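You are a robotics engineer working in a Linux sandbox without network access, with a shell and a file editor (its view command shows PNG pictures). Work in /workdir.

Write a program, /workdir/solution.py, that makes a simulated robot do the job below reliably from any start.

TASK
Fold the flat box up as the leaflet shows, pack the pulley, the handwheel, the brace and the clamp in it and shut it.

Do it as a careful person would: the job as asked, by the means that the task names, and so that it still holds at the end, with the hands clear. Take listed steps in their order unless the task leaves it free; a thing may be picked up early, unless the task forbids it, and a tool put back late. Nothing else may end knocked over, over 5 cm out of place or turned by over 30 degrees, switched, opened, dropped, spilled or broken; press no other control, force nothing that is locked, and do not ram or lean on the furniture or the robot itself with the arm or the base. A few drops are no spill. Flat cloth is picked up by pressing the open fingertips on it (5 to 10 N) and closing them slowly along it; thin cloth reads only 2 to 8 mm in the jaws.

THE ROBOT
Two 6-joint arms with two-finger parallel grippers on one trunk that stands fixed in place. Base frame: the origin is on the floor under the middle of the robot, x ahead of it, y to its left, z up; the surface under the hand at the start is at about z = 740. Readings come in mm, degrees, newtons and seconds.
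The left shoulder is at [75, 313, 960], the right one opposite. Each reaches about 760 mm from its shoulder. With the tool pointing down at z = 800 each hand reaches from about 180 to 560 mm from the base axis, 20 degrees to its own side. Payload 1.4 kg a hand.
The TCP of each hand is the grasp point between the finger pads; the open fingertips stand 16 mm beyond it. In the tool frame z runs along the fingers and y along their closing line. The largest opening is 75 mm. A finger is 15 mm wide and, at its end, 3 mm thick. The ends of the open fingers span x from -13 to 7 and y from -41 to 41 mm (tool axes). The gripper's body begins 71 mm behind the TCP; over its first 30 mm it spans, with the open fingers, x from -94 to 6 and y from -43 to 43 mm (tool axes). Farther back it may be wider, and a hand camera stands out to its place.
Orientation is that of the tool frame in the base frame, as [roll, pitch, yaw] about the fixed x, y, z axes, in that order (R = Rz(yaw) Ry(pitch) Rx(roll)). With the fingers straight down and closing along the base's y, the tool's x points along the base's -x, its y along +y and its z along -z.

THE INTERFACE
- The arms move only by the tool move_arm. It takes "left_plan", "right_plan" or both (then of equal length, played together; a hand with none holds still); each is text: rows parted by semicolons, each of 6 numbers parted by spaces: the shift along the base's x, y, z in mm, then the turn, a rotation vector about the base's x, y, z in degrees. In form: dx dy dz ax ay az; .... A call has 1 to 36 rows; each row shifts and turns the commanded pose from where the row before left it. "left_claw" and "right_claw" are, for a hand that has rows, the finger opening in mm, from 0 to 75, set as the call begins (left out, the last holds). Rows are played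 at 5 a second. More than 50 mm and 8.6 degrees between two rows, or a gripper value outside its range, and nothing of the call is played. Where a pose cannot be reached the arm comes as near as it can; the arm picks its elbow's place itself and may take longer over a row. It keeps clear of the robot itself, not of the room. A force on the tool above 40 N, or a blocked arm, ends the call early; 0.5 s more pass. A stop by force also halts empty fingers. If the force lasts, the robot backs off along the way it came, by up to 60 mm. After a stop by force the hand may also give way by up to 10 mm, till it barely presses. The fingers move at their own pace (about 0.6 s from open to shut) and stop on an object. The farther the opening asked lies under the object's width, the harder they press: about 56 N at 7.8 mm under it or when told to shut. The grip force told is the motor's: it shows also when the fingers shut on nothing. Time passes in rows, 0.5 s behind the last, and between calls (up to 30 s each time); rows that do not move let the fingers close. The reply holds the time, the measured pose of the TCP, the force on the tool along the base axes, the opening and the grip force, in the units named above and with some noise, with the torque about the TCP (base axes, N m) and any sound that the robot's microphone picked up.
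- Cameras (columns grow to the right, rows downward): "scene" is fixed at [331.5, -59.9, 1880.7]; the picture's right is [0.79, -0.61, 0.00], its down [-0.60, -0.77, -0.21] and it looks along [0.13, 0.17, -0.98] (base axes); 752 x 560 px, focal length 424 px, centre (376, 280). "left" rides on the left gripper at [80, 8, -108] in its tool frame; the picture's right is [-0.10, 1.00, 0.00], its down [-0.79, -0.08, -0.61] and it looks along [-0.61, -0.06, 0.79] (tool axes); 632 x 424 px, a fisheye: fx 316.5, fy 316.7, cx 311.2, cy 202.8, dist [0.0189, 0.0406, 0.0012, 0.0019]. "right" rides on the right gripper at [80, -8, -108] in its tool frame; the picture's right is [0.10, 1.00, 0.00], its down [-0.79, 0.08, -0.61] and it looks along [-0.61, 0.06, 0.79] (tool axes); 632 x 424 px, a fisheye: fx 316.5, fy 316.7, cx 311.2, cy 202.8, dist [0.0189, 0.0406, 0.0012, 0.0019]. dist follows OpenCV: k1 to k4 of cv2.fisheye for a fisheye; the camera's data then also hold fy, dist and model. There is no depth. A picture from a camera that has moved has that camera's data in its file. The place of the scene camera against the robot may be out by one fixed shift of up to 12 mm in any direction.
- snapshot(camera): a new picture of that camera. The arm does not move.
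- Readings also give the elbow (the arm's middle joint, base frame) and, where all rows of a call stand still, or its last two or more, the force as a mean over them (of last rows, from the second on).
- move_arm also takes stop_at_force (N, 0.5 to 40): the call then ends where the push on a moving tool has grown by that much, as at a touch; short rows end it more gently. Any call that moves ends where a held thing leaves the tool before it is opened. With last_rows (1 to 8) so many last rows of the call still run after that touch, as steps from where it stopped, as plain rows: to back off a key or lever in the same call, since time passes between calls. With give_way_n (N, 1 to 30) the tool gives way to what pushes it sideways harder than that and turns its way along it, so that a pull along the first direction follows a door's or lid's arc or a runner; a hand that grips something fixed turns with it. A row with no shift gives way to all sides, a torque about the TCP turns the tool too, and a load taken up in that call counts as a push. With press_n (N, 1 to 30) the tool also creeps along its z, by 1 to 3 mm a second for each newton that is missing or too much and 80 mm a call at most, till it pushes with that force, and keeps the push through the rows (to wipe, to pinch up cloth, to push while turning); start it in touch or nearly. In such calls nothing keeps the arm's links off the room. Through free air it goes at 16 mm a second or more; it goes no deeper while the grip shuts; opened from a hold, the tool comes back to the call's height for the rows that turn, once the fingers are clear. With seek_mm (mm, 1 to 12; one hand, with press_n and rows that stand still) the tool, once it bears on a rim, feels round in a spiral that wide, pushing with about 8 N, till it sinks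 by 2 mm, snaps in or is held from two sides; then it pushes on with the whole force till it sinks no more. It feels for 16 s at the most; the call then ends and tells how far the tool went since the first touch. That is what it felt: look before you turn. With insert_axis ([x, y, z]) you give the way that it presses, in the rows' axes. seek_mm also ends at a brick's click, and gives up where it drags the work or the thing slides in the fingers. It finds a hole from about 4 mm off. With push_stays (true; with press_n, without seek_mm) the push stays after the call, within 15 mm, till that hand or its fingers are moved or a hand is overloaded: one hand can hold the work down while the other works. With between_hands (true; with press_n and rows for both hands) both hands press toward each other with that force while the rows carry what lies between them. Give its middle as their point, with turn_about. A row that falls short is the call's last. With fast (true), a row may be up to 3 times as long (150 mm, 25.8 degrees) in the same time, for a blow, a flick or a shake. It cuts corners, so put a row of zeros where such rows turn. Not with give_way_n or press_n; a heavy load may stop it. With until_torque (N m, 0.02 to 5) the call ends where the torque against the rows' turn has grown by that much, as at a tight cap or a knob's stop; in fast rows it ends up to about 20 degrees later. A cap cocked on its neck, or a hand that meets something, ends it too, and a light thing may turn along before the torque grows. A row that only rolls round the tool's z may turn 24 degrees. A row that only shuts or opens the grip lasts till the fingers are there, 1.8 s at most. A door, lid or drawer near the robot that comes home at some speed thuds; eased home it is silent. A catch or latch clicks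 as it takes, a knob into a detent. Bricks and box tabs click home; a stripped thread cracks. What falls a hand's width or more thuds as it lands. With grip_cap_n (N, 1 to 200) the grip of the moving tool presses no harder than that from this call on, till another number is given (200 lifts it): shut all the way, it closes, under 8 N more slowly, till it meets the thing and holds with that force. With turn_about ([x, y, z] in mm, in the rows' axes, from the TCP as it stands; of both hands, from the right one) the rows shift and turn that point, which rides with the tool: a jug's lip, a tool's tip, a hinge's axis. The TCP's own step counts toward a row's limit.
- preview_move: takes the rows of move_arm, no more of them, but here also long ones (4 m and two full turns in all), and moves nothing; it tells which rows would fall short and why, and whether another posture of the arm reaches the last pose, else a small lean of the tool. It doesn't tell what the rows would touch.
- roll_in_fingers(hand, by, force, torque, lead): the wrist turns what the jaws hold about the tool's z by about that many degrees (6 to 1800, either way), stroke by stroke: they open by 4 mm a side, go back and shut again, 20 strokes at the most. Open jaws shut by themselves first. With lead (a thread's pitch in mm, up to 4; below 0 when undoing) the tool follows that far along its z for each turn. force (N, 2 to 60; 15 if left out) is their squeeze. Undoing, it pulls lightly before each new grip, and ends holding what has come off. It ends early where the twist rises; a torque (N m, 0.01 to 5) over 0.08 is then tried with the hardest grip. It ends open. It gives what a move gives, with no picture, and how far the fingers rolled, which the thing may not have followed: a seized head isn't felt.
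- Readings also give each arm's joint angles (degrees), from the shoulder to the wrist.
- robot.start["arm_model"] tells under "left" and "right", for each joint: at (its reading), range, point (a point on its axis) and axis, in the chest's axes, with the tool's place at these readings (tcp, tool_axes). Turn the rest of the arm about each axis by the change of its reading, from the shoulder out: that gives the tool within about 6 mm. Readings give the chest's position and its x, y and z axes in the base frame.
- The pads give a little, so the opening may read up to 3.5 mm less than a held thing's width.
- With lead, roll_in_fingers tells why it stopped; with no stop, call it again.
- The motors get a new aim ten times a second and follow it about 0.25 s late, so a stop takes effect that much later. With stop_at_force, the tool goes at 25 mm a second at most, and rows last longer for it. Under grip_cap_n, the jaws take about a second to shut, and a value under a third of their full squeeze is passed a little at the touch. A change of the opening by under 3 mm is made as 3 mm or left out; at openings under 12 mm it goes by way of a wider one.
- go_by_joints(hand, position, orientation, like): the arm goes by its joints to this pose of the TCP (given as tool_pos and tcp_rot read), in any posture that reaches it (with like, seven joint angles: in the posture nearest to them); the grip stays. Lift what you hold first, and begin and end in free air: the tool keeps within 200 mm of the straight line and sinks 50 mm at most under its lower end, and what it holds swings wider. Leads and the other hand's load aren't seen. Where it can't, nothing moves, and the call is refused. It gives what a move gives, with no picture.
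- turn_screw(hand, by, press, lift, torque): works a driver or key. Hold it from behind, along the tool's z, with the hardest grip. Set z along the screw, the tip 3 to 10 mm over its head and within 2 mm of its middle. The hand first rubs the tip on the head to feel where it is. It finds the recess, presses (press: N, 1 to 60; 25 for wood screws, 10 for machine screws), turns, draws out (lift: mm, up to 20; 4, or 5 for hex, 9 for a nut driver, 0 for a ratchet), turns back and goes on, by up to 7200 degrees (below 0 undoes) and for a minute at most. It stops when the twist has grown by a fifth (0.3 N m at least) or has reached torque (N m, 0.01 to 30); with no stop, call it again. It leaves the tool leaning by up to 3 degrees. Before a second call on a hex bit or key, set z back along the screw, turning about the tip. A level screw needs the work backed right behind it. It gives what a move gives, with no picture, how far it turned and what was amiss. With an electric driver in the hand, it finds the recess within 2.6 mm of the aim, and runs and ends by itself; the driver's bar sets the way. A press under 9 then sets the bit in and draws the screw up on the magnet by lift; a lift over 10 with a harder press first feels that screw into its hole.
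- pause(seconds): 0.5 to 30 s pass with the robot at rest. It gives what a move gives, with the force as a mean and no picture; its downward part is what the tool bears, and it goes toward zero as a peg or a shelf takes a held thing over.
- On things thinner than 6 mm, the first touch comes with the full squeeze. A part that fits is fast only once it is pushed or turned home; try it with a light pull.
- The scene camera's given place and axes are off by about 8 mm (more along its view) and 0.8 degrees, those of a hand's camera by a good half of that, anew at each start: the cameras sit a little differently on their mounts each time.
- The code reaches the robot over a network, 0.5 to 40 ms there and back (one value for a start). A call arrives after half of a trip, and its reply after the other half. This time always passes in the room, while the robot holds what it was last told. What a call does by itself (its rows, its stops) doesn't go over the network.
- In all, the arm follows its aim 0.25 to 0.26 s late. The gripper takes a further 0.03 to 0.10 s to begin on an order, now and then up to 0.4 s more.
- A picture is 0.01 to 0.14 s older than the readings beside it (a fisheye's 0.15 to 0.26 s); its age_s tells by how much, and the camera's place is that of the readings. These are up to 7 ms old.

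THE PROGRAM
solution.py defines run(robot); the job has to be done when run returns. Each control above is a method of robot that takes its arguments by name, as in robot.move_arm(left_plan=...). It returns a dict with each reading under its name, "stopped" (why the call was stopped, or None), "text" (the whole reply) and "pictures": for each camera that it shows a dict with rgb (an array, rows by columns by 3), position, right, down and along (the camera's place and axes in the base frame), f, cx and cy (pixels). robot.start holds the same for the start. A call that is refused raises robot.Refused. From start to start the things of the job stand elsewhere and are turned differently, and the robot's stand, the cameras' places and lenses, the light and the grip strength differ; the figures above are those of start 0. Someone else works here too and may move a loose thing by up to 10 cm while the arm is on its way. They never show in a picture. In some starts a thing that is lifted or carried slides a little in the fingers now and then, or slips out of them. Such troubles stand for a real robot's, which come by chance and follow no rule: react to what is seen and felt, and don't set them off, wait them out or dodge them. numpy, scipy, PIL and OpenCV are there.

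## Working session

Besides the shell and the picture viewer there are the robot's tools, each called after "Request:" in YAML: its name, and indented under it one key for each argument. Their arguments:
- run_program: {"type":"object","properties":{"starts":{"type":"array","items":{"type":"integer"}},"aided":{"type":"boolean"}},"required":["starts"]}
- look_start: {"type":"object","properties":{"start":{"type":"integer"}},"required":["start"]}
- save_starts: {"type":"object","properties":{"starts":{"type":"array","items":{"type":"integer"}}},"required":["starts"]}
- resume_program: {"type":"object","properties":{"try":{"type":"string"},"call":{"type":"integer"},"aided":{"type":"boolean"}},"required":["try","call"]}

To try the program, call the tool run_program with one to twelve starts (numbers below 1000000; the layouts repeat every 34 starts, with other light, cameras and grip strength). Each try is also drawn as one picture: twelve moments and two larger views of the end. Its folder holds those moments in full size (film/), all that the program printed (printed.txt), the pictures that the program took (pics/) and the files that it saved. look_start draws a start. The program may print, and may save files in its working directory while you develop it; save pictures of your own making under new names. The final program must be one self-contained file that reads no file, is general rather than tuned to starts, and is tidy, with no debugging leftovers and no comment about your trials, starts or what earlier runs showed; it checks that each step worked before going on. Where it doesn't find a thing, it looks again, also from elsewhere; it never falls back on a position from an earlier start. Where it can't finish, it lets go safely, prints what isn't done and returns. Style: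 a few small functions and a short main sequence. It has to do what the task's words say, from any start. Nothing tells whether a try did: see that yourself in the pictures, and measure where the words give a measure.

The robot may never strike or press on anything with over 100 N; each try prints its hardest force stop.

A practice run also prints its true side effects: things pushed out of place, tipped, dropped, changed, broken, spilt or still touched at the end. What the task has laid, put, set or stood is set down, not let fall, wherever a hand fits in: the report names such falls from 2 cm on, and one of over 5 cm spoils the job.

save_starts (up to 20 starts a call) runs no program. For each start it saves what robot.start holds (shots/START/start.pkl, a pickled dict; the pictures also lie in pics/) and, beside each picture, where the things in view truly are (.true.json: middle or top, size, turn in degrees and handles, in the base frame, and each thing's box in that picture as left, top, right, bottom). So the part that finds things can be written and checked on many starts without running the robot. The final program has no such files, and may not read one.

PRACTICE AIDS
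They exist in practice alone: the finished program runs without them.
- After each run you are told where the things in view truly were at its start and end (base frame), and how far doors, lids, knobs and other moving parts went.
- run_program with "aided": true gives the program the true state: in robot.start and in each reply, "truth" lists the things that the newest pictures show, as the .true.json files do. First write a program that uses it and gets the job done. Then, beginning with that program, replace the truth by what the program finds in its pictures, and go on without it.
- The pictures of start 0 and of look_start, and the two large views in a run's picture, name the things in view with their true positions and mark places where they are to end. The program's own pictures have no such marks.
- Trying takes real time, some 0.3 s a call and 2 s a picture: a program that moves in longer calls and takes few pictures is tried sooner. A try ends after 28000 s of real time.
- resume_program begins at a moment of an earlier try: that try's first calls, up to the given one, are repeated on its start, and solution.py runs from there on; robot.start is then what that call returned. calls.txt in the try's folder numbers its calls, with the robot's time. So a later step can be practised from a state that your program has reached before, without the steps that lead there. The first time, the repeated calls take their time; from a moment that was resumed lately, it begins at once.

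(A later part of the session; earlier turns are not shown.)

```bash
cd /workdir; ls; ls src dev | head -100; wc -l src/*.py
```

```text
__pycache__
dev
log.txt
pics
runs
shots
solution.py
src
start0
view
dev:
V.pkl
V2.pkl
all.py
armfit.py
armfit2.py
bites.py
bundle.py
common.py
e1.py
e10.py
e11.py
e12.py
e13.py
e14.py
e15.py
e2.py
e20.py
e21.py
e22.py
e23.py
e24.py
e25.py
e26.py
e27.py
e28.py
e29.py
e3.py
e30.py
e31.py
e32.py
e33.py
e34.py
e35.py
e36.py
e37.py
e4.py
e5.py
e6.py
e7.py
e8.py
e9.py
f1.py
f2.py
f3.py
f4.py
f5.py
f6.py
f7.py
f8.py
fing.py
fit0.py
fr.py
g1.py
g2.py
g3.py
grid.py
kin.py
l.sh
last.sh
lib0.py
lib1.py
lib2.py
lib3.py
lib4.py
m1.py
m2.py
maps.py
mk.sh
montage.py
off.py
old_crease.py
old_crease3.py
old_sweep.py
prim.py
src_ctx11
src_r100
stops.py
sum.py
t.py
tail.py
top.py
tops.py
v1.py
v2.py
v3.py
v4.py
w1.py
w2.py
w3.py
w4.py
w5.py
w6.py
w7.py

src:
a_math.py
b_box.py
c_vision.py
d_hands.py
  117 src/a_math.py
   81 src/b_box.py
  262 src/c_vision.py
  234 src/d_hands.py
   61 src/e_table.py
  202 src/f_survey.py
  137 src/g_crease.py
  185 src/h_walls.py
  160 src/i_lid.py
  125 src/j_pack.py
   80 src/k_main.py
 1644 total
```

```bash
cd /workdir; cat src/a_math.py src/b_box.py src/c_vision.py
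```

```text
"""Folds the flat box, packs the four parts and shuts it.

Box frame: origin at the middle of the box's floor on the table, +y toward the lid, z up.
Lengths are in mm, angles in degrees, forces in N.
"""
import re
from contextlib import suppress
from itertools import product
from typing import NamedTuple

import cv2
import numpy as np
from scipy.ndimage import map_coordinates
from scipy.spatial.transform import Rotation

X, Y, Z = np.eye(3)
TABLE = 740.0
SIDE = {'left': 1, 'right': -1}
OTHER = {'left': 'right', 'right': 'left'}
DOWN = np.diag([-1.0, 1.0, -1.0])


class Failed(Exception):
    """A step did not give what it should."""


def need(ok, what):
    if not ok:
        raise Failed(what)


# ---------------------------------------------------------------- geometry and arm model

def rot(axis, deg):
    x, y, z = axis
    K = np.array([[0, -z, y], [z, 0, -x], [-y, x, 0]]) / np.sqrt(x * x + y * y + z * z)
    a = np.radians(deg)
    return np.eye(3) + np.sin(a) * K + (1 - np.cos(a)) * K @ K


def turned(v):
    a = np.linalg.norm(v)
    return rot(v, a) if a > 1e-9 else np.eye(3)


def rotvec(R):
    return np.degrees(Rotation.from_matrix(R).as_rotvec())


def wrap(deg):
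    return (deg + 180) % 360 - 180


def upright(yaw):
    """The tool pointing down, its fingers closing along the direction yaw + 90."""
    return rot(Z, yaw) @ DOWN


WRIST_TO_TCP = np.array([44, 0, 166.3])
LOW = np.array([-148, -88, 16, -88, 2, -118])
HIGH = np.array([173, 118, 175, 88, 178, 118])
JOINT_STIFFNESS = np.array([333, 333, 333, 15, 15, 15.0])  # N m per radian


def fk(hand, q, err=np.zeros(8)):
    """TCP pose at joint angles q; err: shift and tilt of the arm's foot, errors of its lengths."""
    m = SIDE[hand]
    R = turned([err[3], err[4], 0]) @ rot(Z, -m * q[0])
    p = np.array([60, 300.0 * m, 919]) + err[:3] + R @ [20, 0, 41]
    R = R @ rot(Y, q[1])
    p = p + R @ [0, 0, 264 + err[5]]
    R = R @ rot(Y, q[2] - 90)
    p = p + R @ [245 + err[6], 0, 60]
    R = R @ rot(Y, q[3] - 90)
    p = p + R @ [0, 0, -74 - err[7]]
    R = R @ rot(X, m * (q[4] - 90)) @ rot(Z, m * q[5]) @ DOWN
    return p + R @ WRIST_TO_TCP, R


def ik(hand, p, R):
    """Joint angles for a TCP pose, and the margin to the nearest limit (below 0: out of reach)."""
    m = SIDE[hand]
    w = p - R @ WRIST_TO_TCP - [60, 300 * m, 960]
    a = np.arctan2(w[1], w[0])
    L = rot(Z, -np.degrees(a)) @ R
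    lean, tilt = np.arcsin(np.clip(L[1, 2], -1, 1)), np.arctan2(L[0, 2], -L[2, 2])
    r, z = np.hypot(w[0], w[1]) - 20 - 74 * np.sin(tilt), w[2] + 74 * np.cos(tilt)
    upper, fore, span = 264.0, np.hypot(245, 60), np.hypot(r, z)
    c = (span ** 2 - upper ** 2 - fore ** 2) / (2 * upper * fore)
    elbow = np.arccos(np.clip(c, -1, 1))
    q2 = np.arctan2(r, z) - np.arctan2(fore * np.sin(elbow), upper + fore * np.cos(elbow))
    q3 = elbow + np.arctan2(60, 245)
    B = (rot(Y, -np.degrees(tilt)) @ rot(X, np.degrees(lean)) @ DOWN).T @ L
    q = np.degrees([-m * a, q2, q3, np.pi - tilt - q2 - q3, np.pi / 2 + m * lean,
                    -m * np.arctan2(B[1, 0], B[0, 0])])
    return q, min(np.min(q - LOW), np.min(HIGH - q), upper + fore - span)


BULK = np.array([(0, 0, 16), (-47, 0, -25), (98, 0, -105), *product((-94, 6), (-43, 43), (-66, -100))])  # of a gripper
TRUNK_FRONT, TRUNK_TOP = 166.0, 862.0


def leeway(hand, p, R):
    """How far a pose is from the arm's limits, and the gripper from the robot's trunk, shoulder and mast."""
    x, y, z = (p + BULK @ R.T).T
    shoulder = np.maximum(np.hypot(x - 60, y - 300 * SIDE[hand]) - 72, z - 1120)
    return min(ik(hand, p, R)[1], *np.maximum(x - TRUNK_FRONT, z - TRUNK_TOP), *shoulder, *np.hypot(x, y) - 90)


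def jacobian(hand, q, point):
    """How a point of the tool moves with each joint, in m per radian."""
    def place(angles):
        p, R = fk(hand, angles)
        return p + R @ point
    here = place(q)
    return np.array([place(q + 0.01 * e) - here for e in np.eye(6)]).T / np.radians(10)


# ---------------------------------------------------------------- the box as hinged panels

def mirrored(points):
    return [(-x, y) for x, y in points[::-1]]


def whole(half):
    return half + mirrored(half)


# name: parent, a point on the hinge, the way the panel lies from it, outline (all on the flat blank)
PANELS = {
    'floor': (None, None, None, whole([(96.5, -84), (96.5, 84)])),
    'front': ('floor', (0, -84), (0, -1), whole([(97.3, -132.5), (97.3, -84)])),
    'rim': ('front', (0, -132.5), (0, -1), whole([(94, -139), (94, -132.5)])),
    'inner': ('rim', (0, -139), (0, -1), whole([(37, -186), (38, -189), (68, -189), (69, -186), (91, -186), (94, -139)])),
    'back': ('floor', (0, 84), (0, 1), whole([(96.6, 84), (96.6, 132)])),
    'lid': ('back', (0, 132), (0, 1), whole([(93.5, 132), (93.5, 290)])),
    'flap': ('lid', (0, 290), (0, 1), whole([(87, 290), (75, 329.2)])),
}
for s, end, flip in ((1, 'near', list), (-1, 'far', mirrored)):
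    PANELS.update({
        end + ' side': ('floor', (96.5 * s, 0), (s, 0), flip([(96.5, -81), (144.7, -81), (144.7, 81), (96.5, 81)])),
        end + ' front ear': (end + ' side', (120 * s, -81), (0, -1),
                             flip([(100.2, -81), (100.2, -139.8), (133.2, -139.9), (143, -120), (143, -81)])),
        end + ' back ear': (end + ' side', (120 * s, 81), (0, 1),
                            flip([(100.2, 81), (142.8, 81), (142.7, 118), (133, 136.2), (100.2, 136.2)])),
        end + ' wing': ('lid', (93.5 * s, 200), (s, 0),
                        flip([(93.5, 139), (103, 141), (113, 148), (122, 163), (132, 184), (131.6, 270), (93.5, 284)])),
    })
FOLDS = list(PANELS)[1:]


def rim_samples(outline, gap=5.0):
    """Points along an outline, and the outline's direction at each."""
    points, ways = [], []
    for a, b in zip(np.array(outline, float), np.roll(outline, -1, 0)):
        length = np.linalg.norm(b - a)
        n = max(1, int(length / gap))
        points += [a + (b - a) * (k + 0.5) / n for k in range(n)]
        ways += [(b - a) / length] * n
    return np.c_[points, np.zeros(len(points))], np.c_[ways, np.zeros(len(ways))]


RIMS = {name: rim_samples(panel[3]) for name, panel in PANELS.items()}
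OWNER = np.concatenate([[name] * len(RIMS[name][0]) for name in PANELS])


def carried_by(name):
    return [name] + [c for child, panel in PANELS.items() if panel[0] == name for c in carried_by(child)]


MOVES_WITH = {name: np.isin(OWNER, carried_by(name)) for name in FOLDS}


class Box:
    """The box's place and fold angles; called with a point of the box frame, it gives that in the base frame."""

    def __init__(self, state):
        self.centre, self.yaw = np.array([state[0], state[1], TABLE]), state[2]
        self.R = rot(Z, self.yaw)
        self.fold = dict(zip(FOLDS, state[3:]))
        self.frames, self.hinges = {'floor': (self(0, 0, 1.5), self.R)}, {}
        for name in FOLDS:
            parent, point, way, _ = PANELS[name]
            origin, R = self.frames[parent]
            point, axis = np.array([*point, 0.0]), np.array([way[1], -way[0], 0.0])
            Q = rot(axis, self.fold[name])
            self.frames[name] = origin + R @ (point - Q @ point), R @ Q
            self.hinges[name] = origin + R @ point, R @ axis

    def __call__(self, x, y, z):
        return self.centre + self.R @ [x, y, z]

    def rims(self):
        """Points on all panels' rims, with the rim's direction and the panel's normal at each."""
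        parts = [(origin + RIMS[name][0] @ R.T, RIMS[name][1] @ R.T, np.tile(R[:, 2], (len(RIMS[name][0]), 1)))
                 for name, (origin, R) in self.frames.items()]
        return [np.concatenate(part) for part in zip(*parts)]


# ---------------------------------------------------------------- pictures

MOUNT = {hand: (np.array([79.8, 7.8 * m, -107.7]),
                Rotation.from_matrix([[-0.0974 * m, 0.9952, 0], [-0.787, -0.077 * m, -0.6121],
                                      [-0.6092, -0.0596 * m, 0.7908]]).as_matrix()) for hand, m in SIDE.items()}
FINGERTIP = np.array([5.8, 1.7, 16.0])  # the corner of a fingertip that tops it in the hand camera's picture


class Picture:
    """A picture with its lens, and what in it is card (+1), bare table (-1) or neither (0)."""

    def __init__(self, name, data, white=None):
        self.name, self.data = name, data
        self.place = np.array(data['position'], float)
        self.axes = Rotation.from_matrix([data['right'], data['down'], data['along']]).as_matrix()
        rgb = data['rgb'].astype(np.float32)
        self.blue = cv2.GaussianBlur(rgb[..., 2], (0, 0), 0.6)
        log = np.log(cv2.GaussianBlur(rgb, (0, 0), 0.9) + 4)
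        self.light = np.exp(log.mean(2))
        colour = np.dstack([log[..., 0] - log[..., 2], log[..., 1] - (log[..., 0] + log[..., 2]) / 2])
        if white is None:
            bright = (self.light > np.percentile(self.light, 70)) & (np.abs(colour[..., 0] - 0.09) < 0.22)
            white = np.median(colour[bright], 0)
        self.white, self.colour = white, colour - white
        warm, green = self.colour[..., 0], self.colour[..., 1]
        card = (warm > 0.21) & (warm < 0.75) & (np.abs(green - 0.05) < 0.09) & (self.light > 22)
        self.kind = card.astype(np.float32) - ((warm <= 0.21) & (self.light > 62))
        if name != 'scene':
            self.kind[320:] = 0
            R = self.axes.T @ MOUNT[name][1]
            self.joints = ik(name, self.place - R @ MOUNT[name][0], R)[0]

    def pixels(self, v):
        """Pixels of points given in the camera's frame."""
        d = self.data
        if 'dist' not in d:
            return v[..., :2] / v[..., 2:] * d['f'] + [d['cx'] - 0.5, d['cy'] - 0.5]
        r = np.hypot(v[..., 0], v[..., 1]) + 1e-9
        a = np.minimum(np.arctan2(r, v[..., 2]), 1.55)
        a = a * (1 + sum(k * a ** (2 * i + 2) for i, k in enumerate(d['dist'])))
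        return v[..., :2] * (a / r)[..., None] * [d['f'], d['fy']] + [d['cx'] - 0.5, d['cy'] - 0.5]

    def read(self, image, uv):
        return map_coordinates(image, [uv[..., 1], uv[..., 0]], order=1)

    def drawn(self, outlines):
        """Mask of the panels, given the pixels of their rims."""
        mask = np.zeros(self.kind.shape, np.uint8)
        for uv in outlines:
            for name in PANELS:
                cv2.fillPoly(mask, [np.round(uv[OWNER == name] * 8).astype(np.int32)], 1, shift=3)
        return mask

    def card_edges(self, uv, outward, reach):
        """How far out from each point the nearest edge from card to table lies, and where one was found."""
        steps = np.arange(-reach.max() - 5, reach.max() + 5.5).round()
        kind = self.read(self.kind, uv[:, None] + outward[:, None] * steps[:, None])
        edge = (kind[:, :-7] > 0.5) & (kind[:, 2:-5] > 0.5) & (kind[:, 5:-2] < -0.5) & (kind[:, 7:] < -0.5)
        middle = steps[:-7] + 3.5
        cost = np.where(edge & (np.abs(middle) <= reach[:, None]), np.abs(middle), np.inf)
        found, rough = np.isfinite(cost.min(1)), middle[cost.argmin(1)]
        fine = rough[:, None] + np.arange(-4, 4.1, 0.5)
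        blue = self.read(self.blue, uv[:, None] + outward[:, None] * fine[..., None])
        rise = blue[:, 2:] - blue[:, :-2]
        rows, k = np.arange(len(uv)), rise[:, 1:-1].argmax(1) + 1
        a, b, c = rise[rows, k - 1], rise[rows, k], rise[rows, k + 1]
        shift = fine[rows, k + 1] + 0.25 * np.clip((a - c) / np.minimum(a - 2 * b + c, -1e-6), -2, 2)
        return shift, found & (b > 3)

    def fingertip(self, near):
        """The top of the dark finger that ends near a pixel, or None where its background is dark too."""
        u, v = np.round(near).astype(int) - [30, 28]
        patch = cv2.resize(self.data['rgb'][v:v + 68, u:u + 60].max(2).astype(np.float32), None, fx=4, fy=4)
        patch = cv2.GaussianBlur(patch, (0, 0), 2)
        level = (np.median(patch[:60]) + np.percentile(patch[-40:], 15)) / 2
        for _ in range(2):
            count, labels, stats, _ = cv2.connectedComponentsWithStats((patch < level).astype(np.uint8))
            if count < 2:
                return None
            finger = labels == 1 + stats[1:, 4].argmax()
            top, widths = finger.any(1).argmax(), finger.sum(1)
            if not (14 < top < 210 and widths[top + 16] < 46 and 52 < widths[top + 60] < 92):
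                return None
            middle = np.nonzero(finger[top:top + 8])[1].mean()
            level = (patch[top - 12, int(middle)] + patch[top + 20, int(middle)]) / 2
        return np.array([u + (middle + 0.5) / 4 - 0.5, v + top / 4 - 0.5])


# ---------------------------------------------------------------- what is known of box, cameras and arms

PLACE, ANGLES, SCENE = np.arange(3), np.arange(3, 3 + len(FOLDS)), np.arange(17, 23)
ARM = {'left': np.arange(23, 49), 'right': np.arange(49, 75)}  # joint offsets, foot and lengths, camera mount, play
PLAY = np.array([0.12, 0.1, 0.15, 0.3, 0.3, 0.4])
AGREES = 0.55  # the share of the box's outline that a picture has to bear out


class Belief:
    """One Kalman filter over the box's place and folds and the errors of cameras and arms."""

    def __init__(self):
        arm = np.r_[0.6, 0.8, 1, 2.5, 2, 2.5, 4, 3, 3, 0.25, 0.25, 1.5, 2, 1.5, 4, 4, 6, 0.4, 0.4, 0.4, PLAY]
        self.x = np.zeros(75)
        self.P = np.diag(np.r_[15, 15, 3, [0.3] * len(FOLDS), 10, 10, 12, 0.8, 0.8, 0.8, arm, arm] ** 2)
        self.joints, self.white, self.made = {}, {}, (None, None)

    @property
    def box(self):
        if not np.array_equal(self.made[0], self.x[:17]):
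            self.made = self.x[:17].copy(), Box(self.x[:17])
        return self.made[1]

    def loosen(self, which, spread):
        self.P[which, which] += np.square(spread)

    def expect(self, folds, spread):
        """Take it that these folds now stand at about these angles."""
        for name, angle in folds.items():
            i = ANGLES[FOLDS.index(name)]
            self.P[i], self.P[:, i] = 0, 0
            self.x[i], self.P[i, i] = angle, spread ** 2

    def true_pose(self, hand, q, x=None):
        e = (self.x if x is None else x)[ARM[hand]]
        return fk(hand, q + e[:6] + e[20:], e[6:14])

    def camera(self, pic, x=None):
        """Place and axes of the camera that took a picture."""
        x = self.x if x is None else x
        if pic.name == 'scene':
            return pic.place + x[SCENE[:3]], turned(x[SCENE[3:]]) @ pic.axes
        p, R = self.true_pose(pic.name, pic.joints, x)
        e, (place, axes) = x[ARM[pic.name][14:20]], MOUNT[pic.name]
        return p + R @ (place + e[:3]), turned(e[3:]) @ axes @ R.T

    def project(self, pic, points):
        place, axes = self.camera(pic)
        return pic.pixels((points - place) @ axes.T)

    def picture(self, name, data):
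        pic = Picture(name, data, self.white.get(name))
        self.white[name] = pic.white
        if name != 'scene':
            keep = np.exp(-np.abs(pic.joints - self.joints.get(name, pic.joints)).max() / 25) * 0.95
            play, self.joints[name] = ARM[name][20:], pic.joints
            self.x[play] *= keep
            self.P[play] *= keep
            self.P[:, play] *= keep
            self.loosen(play, PLAY * np.sqrt(1 - keep ** 2))
        return pic

    def outline(self, pic, x):
        """The box's outline in a picture: pixels, outward normals, and how each point moves with the state."""
        box, (place, axes) = Box(x[:17]), self.camera(pic, x)
        points, ways, normals = box.rims()

        def seen(p):
            return pic.pixels((p - place) @ axes.T)
        faces = seen(points + 1.5 * normals), seen(points - 1.5 * normals)
        mask = pic.drawn(faces).astype(np.float32)
        along = seen(points + 0.5 * ways) - seen(points - 0.5 * ways)
        across = along[:, ::-1] * [1, -1] / (np.linalg.norm(along, axis=1)[:, None] + 1e-9)
        index, outward = np.tile(np.arange(len(points)), 2), np.r_[across, -across]
        upper = (((faces[0] - faces[1])[index] * outward).sum(1) > 0)[:, None]
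        uv = np.where(upper, faces[0][index], faces[1][index])
        free = sum(pic.read(mask, uv + k * outward) for k in (2, 4, 7)) < 0.3
        size = (632, 318) if pic.name != 'scene' else pic.kind.shape[::-1]
        free &= (uv > 6).all(1) & (uv < np.subtract(size, 6)).all(1)
        index, outward, uv = index[free], outward[free], uv[free]
        points = points[index] + np.where(upper[free], 1.5, -1.5) * normals[index]
        slope = np.stack([((seen(points + 0.1 * e) - uv) * outward).sum(1) * 10 for e in np.eye(3)], 1)
        H = np.zeros((len(uv), len(x)))
        H[:, :2] = slope[:, :2]
        H[:, 2] = np.radians((np.cross(Z, points - box.centre) * slope).sum(1))
        for i, name in zip(ANGLES, FOLDS):
            point, axis = box.hinges[name]
            H[:, i] = np.radians((np.cross(axis, points - point) * slope).sum(1)) * MOVES_WITH[name][index]
        for i in SCENE if pic.name == 'scene' else ARM[pic.name]:
            place2, axes2 = self.camera(pic, x + 0.01 * np.eye(len(x))[i])
            H[:, i] = (((points - place2) @ axes2.T @ axes + place - points) * slope).sum(1) * 100
        return uv, outward, H

    def fit(self, pic):
        """Take in a picture's outline of the box if it agrees; gives the share of the outline that does."""
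        x, known = self.x, np.linalg.inv(self.P)
        for shrink in (1, 1, 0.6, 0.35, 0.2, 0.1, 0.05, 0, 0):
            uv, outward, H = self.outline(pic, x)
            if len(uv) < 12:
                return 0.0
            reach = np.clip(3 * shrink * np.sqrt(np.einsum('ij,jk,ik->i', H, self.P, H, optimize=True)), 3.5, 70)
            shift, found = pic.card_edges(uv, outward, reach)
            if found.sum() < 12:
                return 0.0
            A, r, scale = H[found], shift[found], np.maximum(reach[found] / 6, 0.6)
            step = np.zeros(len(x))
            for k in range(4):
                weight = 1 / (1 + ((r - A @ step) / (scale * (3 if k == 0 else 1))) ** 2) / (2.5 * scale) ** 2
                information = known + (A.T * weight) @ A
                step = np.linalg.solve(information, A.T @ (weight * r) - known @ (x - self.x))
            x = x + step
        inside, outside, blue_in, blue_out = (pic.read(layer, uv + k * outward)
                                              for layer in (pic.kind, pic.blue) for k in (-3, 4))
        telling = (inside != 0) & (outside != 0) & ((inside < 0) | (outside > 0) | (blue_out > blue_in + 12))
        good = (np.abs(r - A @ step) < 1.5).sum()
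        share = good / max(telling.sum(), good, 22)
        if share > AGREES:
            self.x, self.P = x, np.linalg.inv(information)
        return share

    def fit_fingertips(self, pic, width):
        """Take in where a hand's camera sees its own fingertips; gives how many it saw."""
        mount, count = ARM[pic.name][14:20], 0
        for finger in (1, -1):
            def seen(e):
                tip = (FINGERTIP + width / 2 * Y) * [1, finger, 1]
                return pic.pixels(turned(e[3:]) @ MOUNT[pic.name][1] @ (tip - MOUNT[pic.name][0] - e[:3]))
            e = self.x[mount]
            found = pic.fingertip(seen(e))
            if found is not None:
                H = np.zeros((2, len(self.x)))
                H[:, mount] = np.array([seen(e + 0.01 * k) - seen(e) for k in np.eye(6)]).T * 100
                S, miss = H @ self.P @ H.T + np.eye(2), found - seen(e)
                if miss @ np.linalg.solve(S, miss) < 20:
                    gain = self.P @ H.T @ np.linalg.inv(S)
                    self.x, self.P, count = self.x + gain @ miss, self.P - gain @ H @ self.P, count + 1
        return count

    def from_above(self, pic, image, height=3.0):
        """A picture's layer laid out on the table: 4 mm cells, rows along x from 0, columns along y from -800."""
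        xs, ys = np.meshgrid(np.arange(0, 1000, 4.0), np.arange(-800, 600, 4.0), indexing='ij')
        uv = self.project(pic, np.dstack([xs, ys, np.full_like(xs, TABLE + height)])).astype(np.float32)
        return cv2.remap(image, uv[..., 0], uv[..., 1], cv2.INTER_LINEAR)

    def search(self, pics, turns):
        """Set the box's place to where, among these turns, its shape covers the most card in the pictures."""
        kind = np.clip(sum(self.from_above(pic, pic.kind) for pic in pics), -1, 1)
        kind, best = np.pad(kind, 90), (-np.inf,)
        for yaw in turns:
            box = Box(np.r_[self.x[:2], yaw, self.x[ANGLES]])
            points, eye = box.rims()[0], self.camera(pics[0])[0]
            points = eye + (points - eye) * (eye[2] - TABLE - 3) / (eye[2] - points[:, 2:])
            shape = np.zeros((181, 181), np.uint8)
            for name in PANELS:
                cv2.fillPoly(shape, [np.round((points - box.centre)[OWNER == name][:, 1::-1] / 4 + 90).astype(np.int32)], 1)
            pattern = 2 * shape.astype(np.float32) - cv2.dilate(shape, np.ones((9, 9), np.uint8))
            _, score, _, (j, i) = cv2.minMaxLoc(cv2.matchTemplate(kind, pattern, cv2.TM_CCORR))
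            best = max(best, (score / shape.sum(), 4 * i, 4 * j - 800, yaw))
        self.P[PLACE], self.P[:, PLACE] = 0, 0
        self.x[PLACE] = best[1:]
        self.loosen(PLACE, [20, 20, 3])
        return best[0]

    def search_fold(self, pic, name, angles):
        """Set a fold to the angle, of these, at which the box's shape agrees best with a picture."""
        def score(angle):
            x = self.x[:17].copy()
            x[ANGLES[FOLDS.index(name)]] = angle
            points, _, normals = Box(x).rims()
            mask = pic.drawn([self.project(pic, points + k * normals) for k in (1.5, -1.5)])
            return pic.kind[mask > 0].sum() - 0.5 * abs(angle - self.box.fold[name])
        self.expect({name: max(angles, key=score)}, 6)
```

```bash
cd /workdir; cat src/d_hands.py src/e_table.py src/f_survey.py
```

```text
# ---------------------------------------------------------------- moving and looking

class Touch(NamedTuple):
    """A fingertip's place, the tool's axes and its push, in the box frame."""
    point: tuple
    R: np.ndarray
    force: tuple = (0, 0, 0)
    finger: float = 0.0  # where that tip is on the closing line
    spill: float = 0.0  # how far from it, along that line, the push acts

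    def by(self, shift):
        return self._replace(point=np.add(self.point, shift))

    def pushing(self, *force):
        return self._replace(force=force)


class Plane:
    """Touches in an upright plane through a point of the box frame; the fingers close along its way."""

    def __init__(self, origin, way, flip, lean):
        self.origin, self.way = np.array([*origin, 0.0]), np.array([*way, 0.0])
        self.R = rot(self.way, lean) @ upright(np.degrees(np.arctan2(way[1], way[0])) - 90 * flip)
        self.flip = flip

    def __call__(self, x, z, pitch, finger=0.0, force=(0, 0), spill=0.0):
        """x, finger and the force's first part count along the way; at a positive pitch the tips point that way."""
        return Touch(self.origin + x * self.way + (z - 0.5) * Z, rot(np.cross(self.way, Z), pitch) @ self.R,
                     force[0] * self.way + force[1] * Z, self.flip * finger, self.flip * spill)

    def tip(self, job, hand, finger):
        place = job.tip(hand, self.flip * finger) - self.origin
        return place @ self.way, place[2]


GIVE = 0.11  # mm per N that the fingers yield unseen by the motors
SLACK = np.array([0.25, 0.3, 0.35, 0.35, 0.35, 0.4])  # how far friction keeps each joint behind its aim


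class Job:
    """The robot, the pose last asked of each hand, and what is believed of the box."""

    def __init__(self, robot):
        self.robot, self.now, self.belief = robot, dict(robot.start), Belief()
        self.aim = {hand: self.reading(hand) for hand in SIDE}
        self.parts, self.places, self.edge, self.room, self.clicks = {}, {}, None, np.inf, 0

    @property
    def box(self):
        return self.belief.box

    def reading(self, hand):
        return (np.array(self.now[hand + '_tool_pos'], float),
                Rotation.from_euler('xyz', self.now[hand + '_tcp_rot'], degrees=True).as_matrix())

    def width(self, hand):
        return self.now[hand + '_gripper_width']

    def grip(self, hand):
        return self.now[hand + '_grip_force']

    def push(self, hand):
        return -self.box.R.T @ self.now[hand + '_contact_force']

    def tip(self, hand, finger=0.0):
        """Where a fingertip is, in the box frame."""
        p, R = self.belief.true_pose(hand, ik(hand, *self.reading(hand))[0])
        return self.box.R.T @ (p + R @ [0, finger, 16] - self.box.centre)

    def command(self, hand, touch):
        """The pose to ask for so that the soft arm ends at a touch."""
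        box, finger = self.box, np.array([0, touch.finger, 16])
        force, R = box.R @ touch.force, box.R @ touch.R
        p = box(*touch.point) + GIVE * force - R @ finger
        ask = p, R
        for _ in range(2):
            got = self.belief.true_pose(hand, ik(hand, *ask)[0])
            ask = ask[0] + p - got[0], R @ got[1].T @ ask[1]
        if not force.any():
            return ask
        q = ik(hand, *ask)[0]
        bent = fk(hand, q + np.degrees(jacobian(hand, q, finger + touch.spill * Y).T @ force / JOINT_STIFFNESS))
        return bent[0] + ask[0] - fk(hand, q)[0], bent[1]

    def margin(self, hand, touches):
        return min(leeway(hand, *self.command(hand, touch)) for touch in touches)

    def choose(self, hand, options, touches, enough=6):
        """The first of the options whose touches are well within reach, or else the nearest to that."""
        best = (-np.inf, None)
        for option in options:
            best = max(best, (self.margin(hand, touches(*option)), option), key=lambda pair: pair[0])
            if best[0] >= enough:
                break
        trace_choice(self, hand, best)  # dev
        return best[1]

    def play(self, ways, step, turn, hold, **settings):
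        """Takes the hands through poses; tells whether they got to the end."""
        rows, leads_to = {hand: [] for hand in ways}, []
        for k in range(max(map(len, ways.values()))):
            legs = {}
            for hand, way in ways.items():
                (p0, R0), (p, R) = self.aim[hand], way[min(k, len(way) - 1)]
                legs[hand], self.aim[hand] = np.r_[p - p0, rotvec(R @ R0.T)], (p, R)
            n = 1 + int(max(max(np.linalg.norm(d[:3]) / step, np.linalg.norm(d[3:]) / turn) for d in legs.values()))
            leads_to += [k] * n
            for hand, leg in legs.items():
                rows[hand] += [' '.join(f'{v:.3f}' for v in leg / n)] * n
        leads_to += leads_to[-1:] * hold
        for i in range(0, len(leads_to), 36):
            plans = {h + '_plan': '; '.join((rows[h] + ['0 0 0 0 0 0'] * hold)[i:i + 36]) for h in ways}
            self.now.update(self.robot.move_arm(**plans, **settings))
            self.clicks += self.now['text'].count('click')
            trace_move(self, ways)  # dev
            stopped, wanted = self.now['stopped'], dict(self.aim)
            if stopped or 'out of reach' in self.now['text']:
                self.aim.update({h: self.reading(h) for h in (SIDE if stopped else ways)})
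                slipped = re.search(r'row (\d+).*left the tool', stopped or '')
                if not slipped:
                    return False
                k = leads_to[min(i + int(slipped[1]), len(leads_to)) - 1]
                return self.play({h: ways.get(h, [])[k:] or [wanted[h]] for h in SIDE}, step, turn, hold, **settings)
        return True

    def move(self, hand, touches, claw=None, cap=200, step=10, turn=8, hold=0, other=None):
        """Takes a hand through touches, and with it the other hand through its own."""
        ways = {hand: [self.command(hand, touch) for touch in touches]}
        if other:
            ways[OTHER[hand]] = [self.command(OTHER[hand], touch) for touch in other]
        grip = {} if claw is None else {hand + '_claw': float(np.clip(claw, 0, 75)), 'grip_cap_n': cap}
        done = self.play(ways, step, turn, hold, **grip)
        need(not self.now['stopped'], 'a hand has met something')
        return done

    def feel(self, hand, touch):
        """Sets the fingertips down lightly; tells how much higher than a touch they find what is there."""
        for z in (5, 2, -1, -4):
            self.move(hand, [touch.by((z + 3) * Z), touch.by(z * Z).pushing(0, 0, -6)], step=8)
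            if self.push(hand)[2] < -8:
                break
        return (self.tip(hand, touch.finger) - 0.06 * self.push(hand) - touch.point)[2]

    def wait(self, seconds):
        self.now.update(self.robot.pause(seconds=seconds))

    def fly(self, hand, pose, claw=None, height=120):
        """Takes a hand up, by its joints across, and down to a pose in free air."""
        def rise(p, R):
            lift = max(TABLE + height - p[2], 0)
            return [np.clip(ik(hand, p + k * lift * Z, R)[0], LOW + 3, HIGH - 3) for k in ((0.5, 1) if lift else (0,))]
        grip = {} if claw is None else {hand + '_claw': claw, 'grip_cap_n': 200}
        if hand == 'right':
            height = max(height, self.box.rims()[0][:, 2].max() - TABLE + 60)
        for _ in range(2):
            up, down = rise(*self.aim[hand]), rise(*pose)[::-1]
            across = np.linspace(up[-1], down[0], int(np.abs(down[0] - up[-1]).max() / 7) + 2)[1:-1]
            if self.play({hand: [fk(hand, q) for q in (*up, *across, *down)] + [pose]}, 48, 8.4, 1, **grip):
                q = ik(hand, *self.reading(hand))[0]
                self.aim[hand] = fk(hand, q + np.clip(ik(hand, *pose)[0] - q, -SLACK, SLACK))
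                return
            need(not self.now['stopped'], f'the {hand} hand has met something')
            if np.linalg.norm(self.aim[hand][0] - pose[0]) < 20:
                return
        raise Failed(f'the {hand} hand does not get through')

    def hover(self, hand, touch, claw=None, height=120):
        self.fly(hand, self.command(hand, touch), claw, height)

    def home(self, hand, height=120):
        place = np.array([250, 500.0 * SIDE[hand], 940])
        if np.linalg.norm(self.aim[hand][0] - place) > 30:
            self.fly(hand, (place, upright(30 * SIDE[hand])), height=height)

    def picture(self, camera):
        return self.belief.picture(camera, self.robot.snapshot(camera=camera)['pictures'][camera])

    def look(self, hand, folds=None):
        """Brings the belief up to date from a hand's picture; folds: the angles that some folds may have come to."""
        pic, belief, fits = self.picture(hand), self.belief, []
        before = belief.x.copy(), belief.P.copy()
        for spread, doubt in ((0.5, 0), (6, 0.04), (None, 0.08)):
            belief.x, belief.P = map(np.copy, before)
            if spread:
                belief.loosen(PLACE, [spread, spread, spread / 4])
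            else:
                belief.search([pic], self.box.yaw + np.arange(-40, 41, 2))
            for _ in range(2 if folds else 1):
                for name, angles in (folds or {}).items():
                    belief.search_fold(pic, name, angles)
                share = belief.fit(pic)
            fits.append((share - doubt, belief.x, belief.P))
            if share > 0.85:
                break
        share, belief.x, belief.P = max(fits, key=lambda fit: fit[0])
        trace_look(self, '%s %.2f/%s' % (hand, share, spread))  # dev
        need(share > AGREES, 'the box is not as expected')
        return pic

    def approach(self, hand, touch, claw, height=120):
        """Brings a hand to a touch in free air and makes sure from there where the box is."""
        for _ in range(3):
            self.hover(hand, touch, claw, height)
            before = self.box(*touch.point)
            self.look(hand)
            shift = np.linalg.norm(self.box(*touch.point) - before)
            need(shift < 35, 'the box has been moved')
            if shift < 12:
                return

    def spot(self, place):
        """A place on the table in the box frame."""
        return self.box.R.T @ ([*place, TABLE] - self.box.centre)

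    def riding(self, touch, pose):
        """Where a touch on the box comes to when the box is brought to a pose."""
        R = rot(Z, pose[2] - self.box.yaw)
        return Touch(self.spot(pose[:2]) + R @ touch.point, R @ touch.R)

    def heading(self, hand, spot):
        """The direction from an arm's foot to a spot, in the box frame."""
        x, y = spot - self.spot((60, 300 * SIDE[hand]))[:2]
        return np.degrees(np.arctan2(y, x))

    def view(self, hand, target, ways, height=130, lean=0):
        """A touch from which the hand's camera looks at a spot of the box frame, along one of these directions."""
        outward = rot(Z, self.heading(hand, target)) @ X

        def poses(tilt, way):
            point = [*target, height] - 90 * rot(Z, way) @ X - 2 * tilt * outward
            return [Touch(point, rot(np.cross(outward, Z), tilt) @ rot(outward, lean) @ upright(way))]
        return poses(*self.choose(hand, product((0, 10, -10, 20, 35, 50), ways), poses, 9))[0]


# ---------------------------------------------------------------- what lies on the table

PARTS = {'pulley': (1.27, 0.0), 'handwheel': (-0.86, 0.41), 'brace': (-0.58, -0.46), 'clamp': (1.23, 0.40)}
PART_TOP, TRAY_SIZE = 22.0, 170.0


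def cells(points):
    """Columns and rows of base-frame points in a view from above."""
    return np.round((np.asarray(points)[..., 1::-1] + [800, 0]) / 4).astype(np.int32)


def coloured_like(pic, part):
    """Which pixels of a picture have a part's colour, strong or pale."""
    colour = np.array(PARTS[part]) * [1, 2]
    seen = pic.colour * [1, 2]
    strength = seen @ colour / (colour @ colour)
    off = np.linalg.norm(seen - strength[..., None] * colour, axis=2)
    return ((strength > 0.5) & (off < 0.1 + 0.25 * strength) & (pic.light > 18)).astype(np.float32)


def spots_of(belief, pic, part):
    """Middles of the patches in a picture that have a part's colour and size."""
    mask = (belief.from_above(pic, coloured_like(pic, part), PART_TOP - 4) > 0.4).astype(np.uint8)
    mask = cv2.morphologyEx(mask, cv2.MORPH_CLOSE, np.ones((4, 4), np.uint8), anchor=(1, 1))
    _, _, stats, middles = cv2.connectedComponentsWithStats(mask)
    return [np.array([4 * v, 4 * u - 800]) for (u, v), (_, _, w, h, area) in zip(middles, stats)
            if area > 15 and 6 < max(w, h) < 21]


def parts_in(belief, pic):
    """The places of the four parts if a picture shows them together, else None."""
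    groups = np.array(list(product(*(spots_of(belief, pic, part) for part in PARTS))))
    if len(groups):
        spread = np.linalg.norm(groups - groups.mean(1, keepdims=True), axis=2).max(1)
        if spread.min() < 130:
            return dict(zip(PARTS, groups[spread.argmin()]))
    return None


def front_edge(belief, pic):
    """The x at which the bright table top begins."""
    light = belief.from_above(pic, np.where(pic.kind > 0, 0, pic.light), 0)[:, 75:275]
    with np.errstate(all='ignore'):
        rise = np.where((light[6:] > 62) & (light[:-6] > 5), np.log(light[6:] / light[:-6]), np.nan)[:85]
    steep = np.array([(row > 0.2).sum() / max(np.isfinite(row).sum(), 40) for row in rise])
    return 4.0 * np.nonzero(steep > 0.8 * min(steep.max(), 0.7))[0].max() + 4


def clutter_in(belief, pics, parts):
    """Cells that coloured things, the parts' tray or the robot's stand take up."""
    clutter = 0
    for pic in pics:
        warm, green = pic.colour[..., 0], pic.colour[..., 1]
        odd = ((warm > 0.85) | (warm < -0.4) | (np.abs(green) > 0.25)) & (pic.light > 20)
        clutter = clutter + (belief.from_above(pic, odd.astype(np.float32), 10) > 0.6)
    clutter = cv2.morphologyEx((clutter > 0).astype(np.uint8), cv2.MORPH_OPEN, np.ones((3, 3), np.uint8))
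    middle, _, turn = cv2.minAreaRect(cells(list(parts.values())))
    corners = cv2.boxPoints((middle, (TRAY_SIZE / 4, TRAY_SIZE / 4), turn))
    return cv2.fillPoly(cv2.circle(clutter, (200, 0), 22, 1, -1), [corners.round().astype(np.int32)], 1)


# ---------------------------------------------------------------- finding things and sliding the blank

MIDDLE = np.array([0, 70.0, 0])  # of the flat blank
PRESS, PULL, PACE = 12, 8, 8
SLIP = 1.1  # how much farther the fingertips have to go round than the blank


def find_box(job):
    """Finds the box anew with the scene camera, and failing that with the right hand's."""
    for place in (None, (300, -150), (300, -350), (300, 50)):
        if place:
            job.fly('right', (np.array([*place, 950.0]), upright(0)), 75)
        pic = job.picture('right' if place else 'scene')
        job.belief.search([pic], range(0, 360, 3))
        if job.belief.fit(pic) > AGREES:
            return pic
    raise Failed('the box is not to be seen')


def calibrate(job, hand, target):
    """Shows a hand's camera the box from several sides, which tells the errors of arm and camera."""
    pics = []
    for turn, lean in ((0, 0), (-65, -18), (65, 18)):
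        way = job.heading(hand, target)
        job.hover(hand, job.view(hand, target, (way + turn, way + turn / 2), 150, lean), 75)
        pics.append(job.picture(hand))
        job.belief.fit_fingertips(pics[-1], job.width(hand))
        need(job.belief.fit(pics[-1]) > AGREES, 'the box is not as expected')
        trace_look(job, hand)  # dev
    return pics


def find_parts(job):
    """Finds the four parts with the scene camera, and where they are hidden from it with the left hand's."""
    for place in (None, (300, 250), (300, 50), (420, 150)):
        if place:
            job.fly('left', (np.array([*place, 950.0]), upright(0)), 75)
        parts = parts_in(job.belief, job.picture('left' if place else 'scene'))
        if parts:
            return parts
    raise Failed('the parts are not to be seen')


def map_room(job, pics):
    """Adds what these pictures show to the map of how far each place is from the nearest thing."""
    clutter = clutter_in(job.belief, pics, job.parts)
    room = cv2.distanceTransform(1 - clutter, cv2.DIST_L2, 5) - cv2.distanceTransform(clutter, cv2.DIST_L2, 5)
    job.room = np.minimum(job.room, 4 * room)
    cv2.imwrite('map.png', np.maximum(job.belief.from_above(pics[0], pics[0].data['rgb'])[..., ::-1], (job.room < 0)[..., None] * np.uint8([255, 0, 0]))[::-1, ::-1])  # dev


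def survey(job):
    job.home('right')
    job.home('left')
    pics = [find_box(job)]
    job.edge = front_edge(job.belief, pics[0])
    pics += calibrate(job, 'right', MIDDLE[:2])
    job.home('right')
    job.parts = find_parts(job)
    map_room(job, pics)
    trace(job, 'edge', job.edge, 'parts', np.mean(list(job.parts.values()), 0))  # dev


def calibrate_left(job):
    job.home('right')
    calibrate(job, 'left', (0, -80))


def footprint(job, extra=()):
    """Points of the box that lie low, and extra ones, in the box frame."""
    points = (job.box.rims()[0][::3] - job.box.centre) @ job.box.R
    return np.array([*points[points[:, 2] < 25, :2], *extra])


def placed(poses, points):
    """Where points of the box lie, as x + iy, for poses (x, y, yaw) of it."""
    return poses[..., :1] + 1j * poses[..., 1:2] + np.exp(1j * np.radians(poses[..., 2:])) * (points @ [1, 1j])


def crowding(job, poses, points, gap=12):
    """For poses of the box, how much nearer than a gap these points of it come to what else is there."""
    spots = placed(poses, points)
    room = map_coordinates(job.room, [spots.real / 4, (spots.imag + 800) / 4], order=1, mode='nearest')
    return (np.maximum(gap - room, 0) ** 2).sum(-1)


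class Place(NamedTuple):
    """Where the box is wanted, so that both arms reach what they work on."""
    x: float
    y: float
    yaw: float
    inset: float  # how far inside the table's edge it has to be
    extra: tuple = ()  # more points of the box frame that need room
    veer: float = 0.0  # how its yaw goes with y


def free_pose(job, place):
    """The free pose that is nearest to a wanted place."""
    least_x = job.edge + place.inset
    x = max(place.x, least_x)
    poses = np.array([(at, place.y + aside, place.yaw + place.veer * aside)
                      for at in np.arange(max(x - 80, least_x), x + 41, 5) for aside in range(-240, 121, 8)])
    off = (poses[:, 0] - x) ** 2 + (poses[:, 1] - place.y) ** 2 / 4
    return poses[(5 * crowding(job, poses, footprint(job, place.extra)) + off).argmin()]


def room_to_turn(job, goal):
    """The shift that gives the blank room to turn about its middle on its way to a goal."""
    here, points = job.belief.x[PLACE], footprint(job)
    turns = np.array([[*((rot(Z, here[2]) - rot(Z, here[2] + angle)) @ MIDDLE)[:2], angle]
                      for angle in np.linspace(0, wrap(goal[2] - here[2]), 12)])
    least_x = max(job.edge + 40, 248) + min(1.1 * abs(turns[-1, 2]), 70)

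    def cost(shift):
        poses = here + [*shift, 0] + turns
        x, y = job.box(*MIDDLE)[:2] + shift
        unfit = max(least_x - x, np.hypot(x - 60, y - 300) - 655, np.hypot(x - 60, y + 300) - 510, 0)
        rest = np.array([*(goal - poses[-1])[:2], 0])
        way = np.r_[np.linspace(here, poses[0], 5)[1:-1], poses, np.linspace(poses[-1], poses[-1] + rest, 4)[1:]]
        return (2 * crowding(job, way, points, 40).mean() + 3 * unfit ** 2
                + np.abs(shift).sum() + 200 * any(shift) + np.abs(rest).sum() / 2)
    return min(product(range(-240, 121, 20), range(-200, 241, 40)), key=cost)


def stroke(job, ways, claw):
    """Presses the card down with the fingertips and draws it along a way, with one hand or both."""
    for hand, way in ways.items():
        job.approach(hand, way[0].by(35 * Z), claw)
    poses = {}
    for hand, way in ways.items():
        job.move(hand, [way[0].by(5 * Z)])
        steps = np.diff([touch.point for touch in way], axis=0)
        pulls = PULL * steps / np.linalg.norm(steps, axis=1, keepdims=True)
        touches = [way[0]] * 5 + [touch.pushing(*pull) for touch, pull in zip(way, [pulls[0], *pulls])] + [way[-1]]
        poses[hand] = [job.command(hand, touch.by(5 * Z)) for touch in touches]
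    job.play(poses, PACE, 8, 0, press_n=PRESS, insert_axis=[0, 0, -1])
    trace(job, job.now['text'][:400].replace('\n', ' | ') if job.now['stopped'] else '')  # dev
    need(not job.now['stopped'], 'a hand has met something')
    job.aim.update({hand: job.reading(hand) for hand in ways})
    job.play({hand: [(job.aim[hand][0] + 60 * Z, job.aim[hand][1])] for hand in ways}, 12, 8, 0)


def spin(job, turn):
    """Turns the blank about its middle, with the fingertips of the hands on either side of that."""
    def way(hand, lean):
        arc = np.linspace(-turn / 2, turn / 2, 6) + 88 - job.box.yaw
        spots = [MIDDLE + 3 * Z + 122 * SIDE[hand] * rot(Z, angle) @ X for angle in arc]
        return [Touch(spot, rot(Z, job.heading(hand, spot[:2])) @ rot(Y, -lean) @ DOWN) for spot in spots]
    job.home('right')
    stroke(job, {hand: way(*job.choose(hand, product([hand], (10, 0, 20, -12, 30, -24, 43)), way, 10)) for hand in SIDE}, 0)
    job.home('left')
    job.home('right')
    find_box(job)


def drag(job, shift):
    """Shifts the blank, with both fingertips of the right hand on its floor; gives a picture of it."""
    shift = job.box.R.T @ [*shift, 0]

    def way(lean, angle, flip):
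        touch = Plane((0, 35), (rot(Z, 90 + angle) @ shift)[:2] / np.linalg.norm(shift), flip, lean)(0, 3, 0)
        return [touch.by(k * shift) for k in (0, 0.5, 1)]
    options = product((0, 15, -15, 28, -28), (0, 30, -30, 60, -60), (1, -1))
    stroke(job, {'right': way(*job.choose('right', options, way, 12))}, 66)
    job.belief.x[PLACE] += job.box.R @ shift
    job.belief.loosen(PLACE, [8, 8, 4])
    job.hover('right', job.view('right', (0, 40), range(0, 360, 45)))
    return job.look('right')


def pull_clear(job):
    """Draws the blank straight away from anything that touches it."""
    here, points = job.belief.x[PLACE], footprint(job)

    def cost(shift):
        short = max(job.edge + 60, 280) - job.box(0, 35, 0)[0] - shift[0]
        return crowding(job, np.linspace(here, here + shift, 8), points, 50).mean() + 200 * max(short, 0)
    if crowding(job, here, points, 6):
        pic = drag(job, min((rot(Z, angle) @ X * 120 for angle in range(0, 360, 10)), key=cost)[:2])
        job.home('right')
        map_room(job, [job.picture('scene'), pic])


def slide(job, goal):
    """Slides the flat blank on the table to a pose."""
    job.home('left')
    for _ in range(16):
        miss = goal - job.belief.x[PLACE]
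        trace(job, 'slide', job.belief.x[PLACE], job.box(*MIDDLE)[:2], goal, job.robot.place())  # dev
        if abs(wrap(miss[2])) > 6:
            shift = room_to_turn(job, goal)
            if any(shift):
                drag(job, shift)
            else:
                spin(job, np.clip(SLIP * wrap(miss[2]), -66, 66))
        elif abs(miss[0]) > 12 or abs(miss[1]) > 20:
            drag(job, miss[:2])
        else:
            return
    raise Failed('the blank does not slide into place')
```

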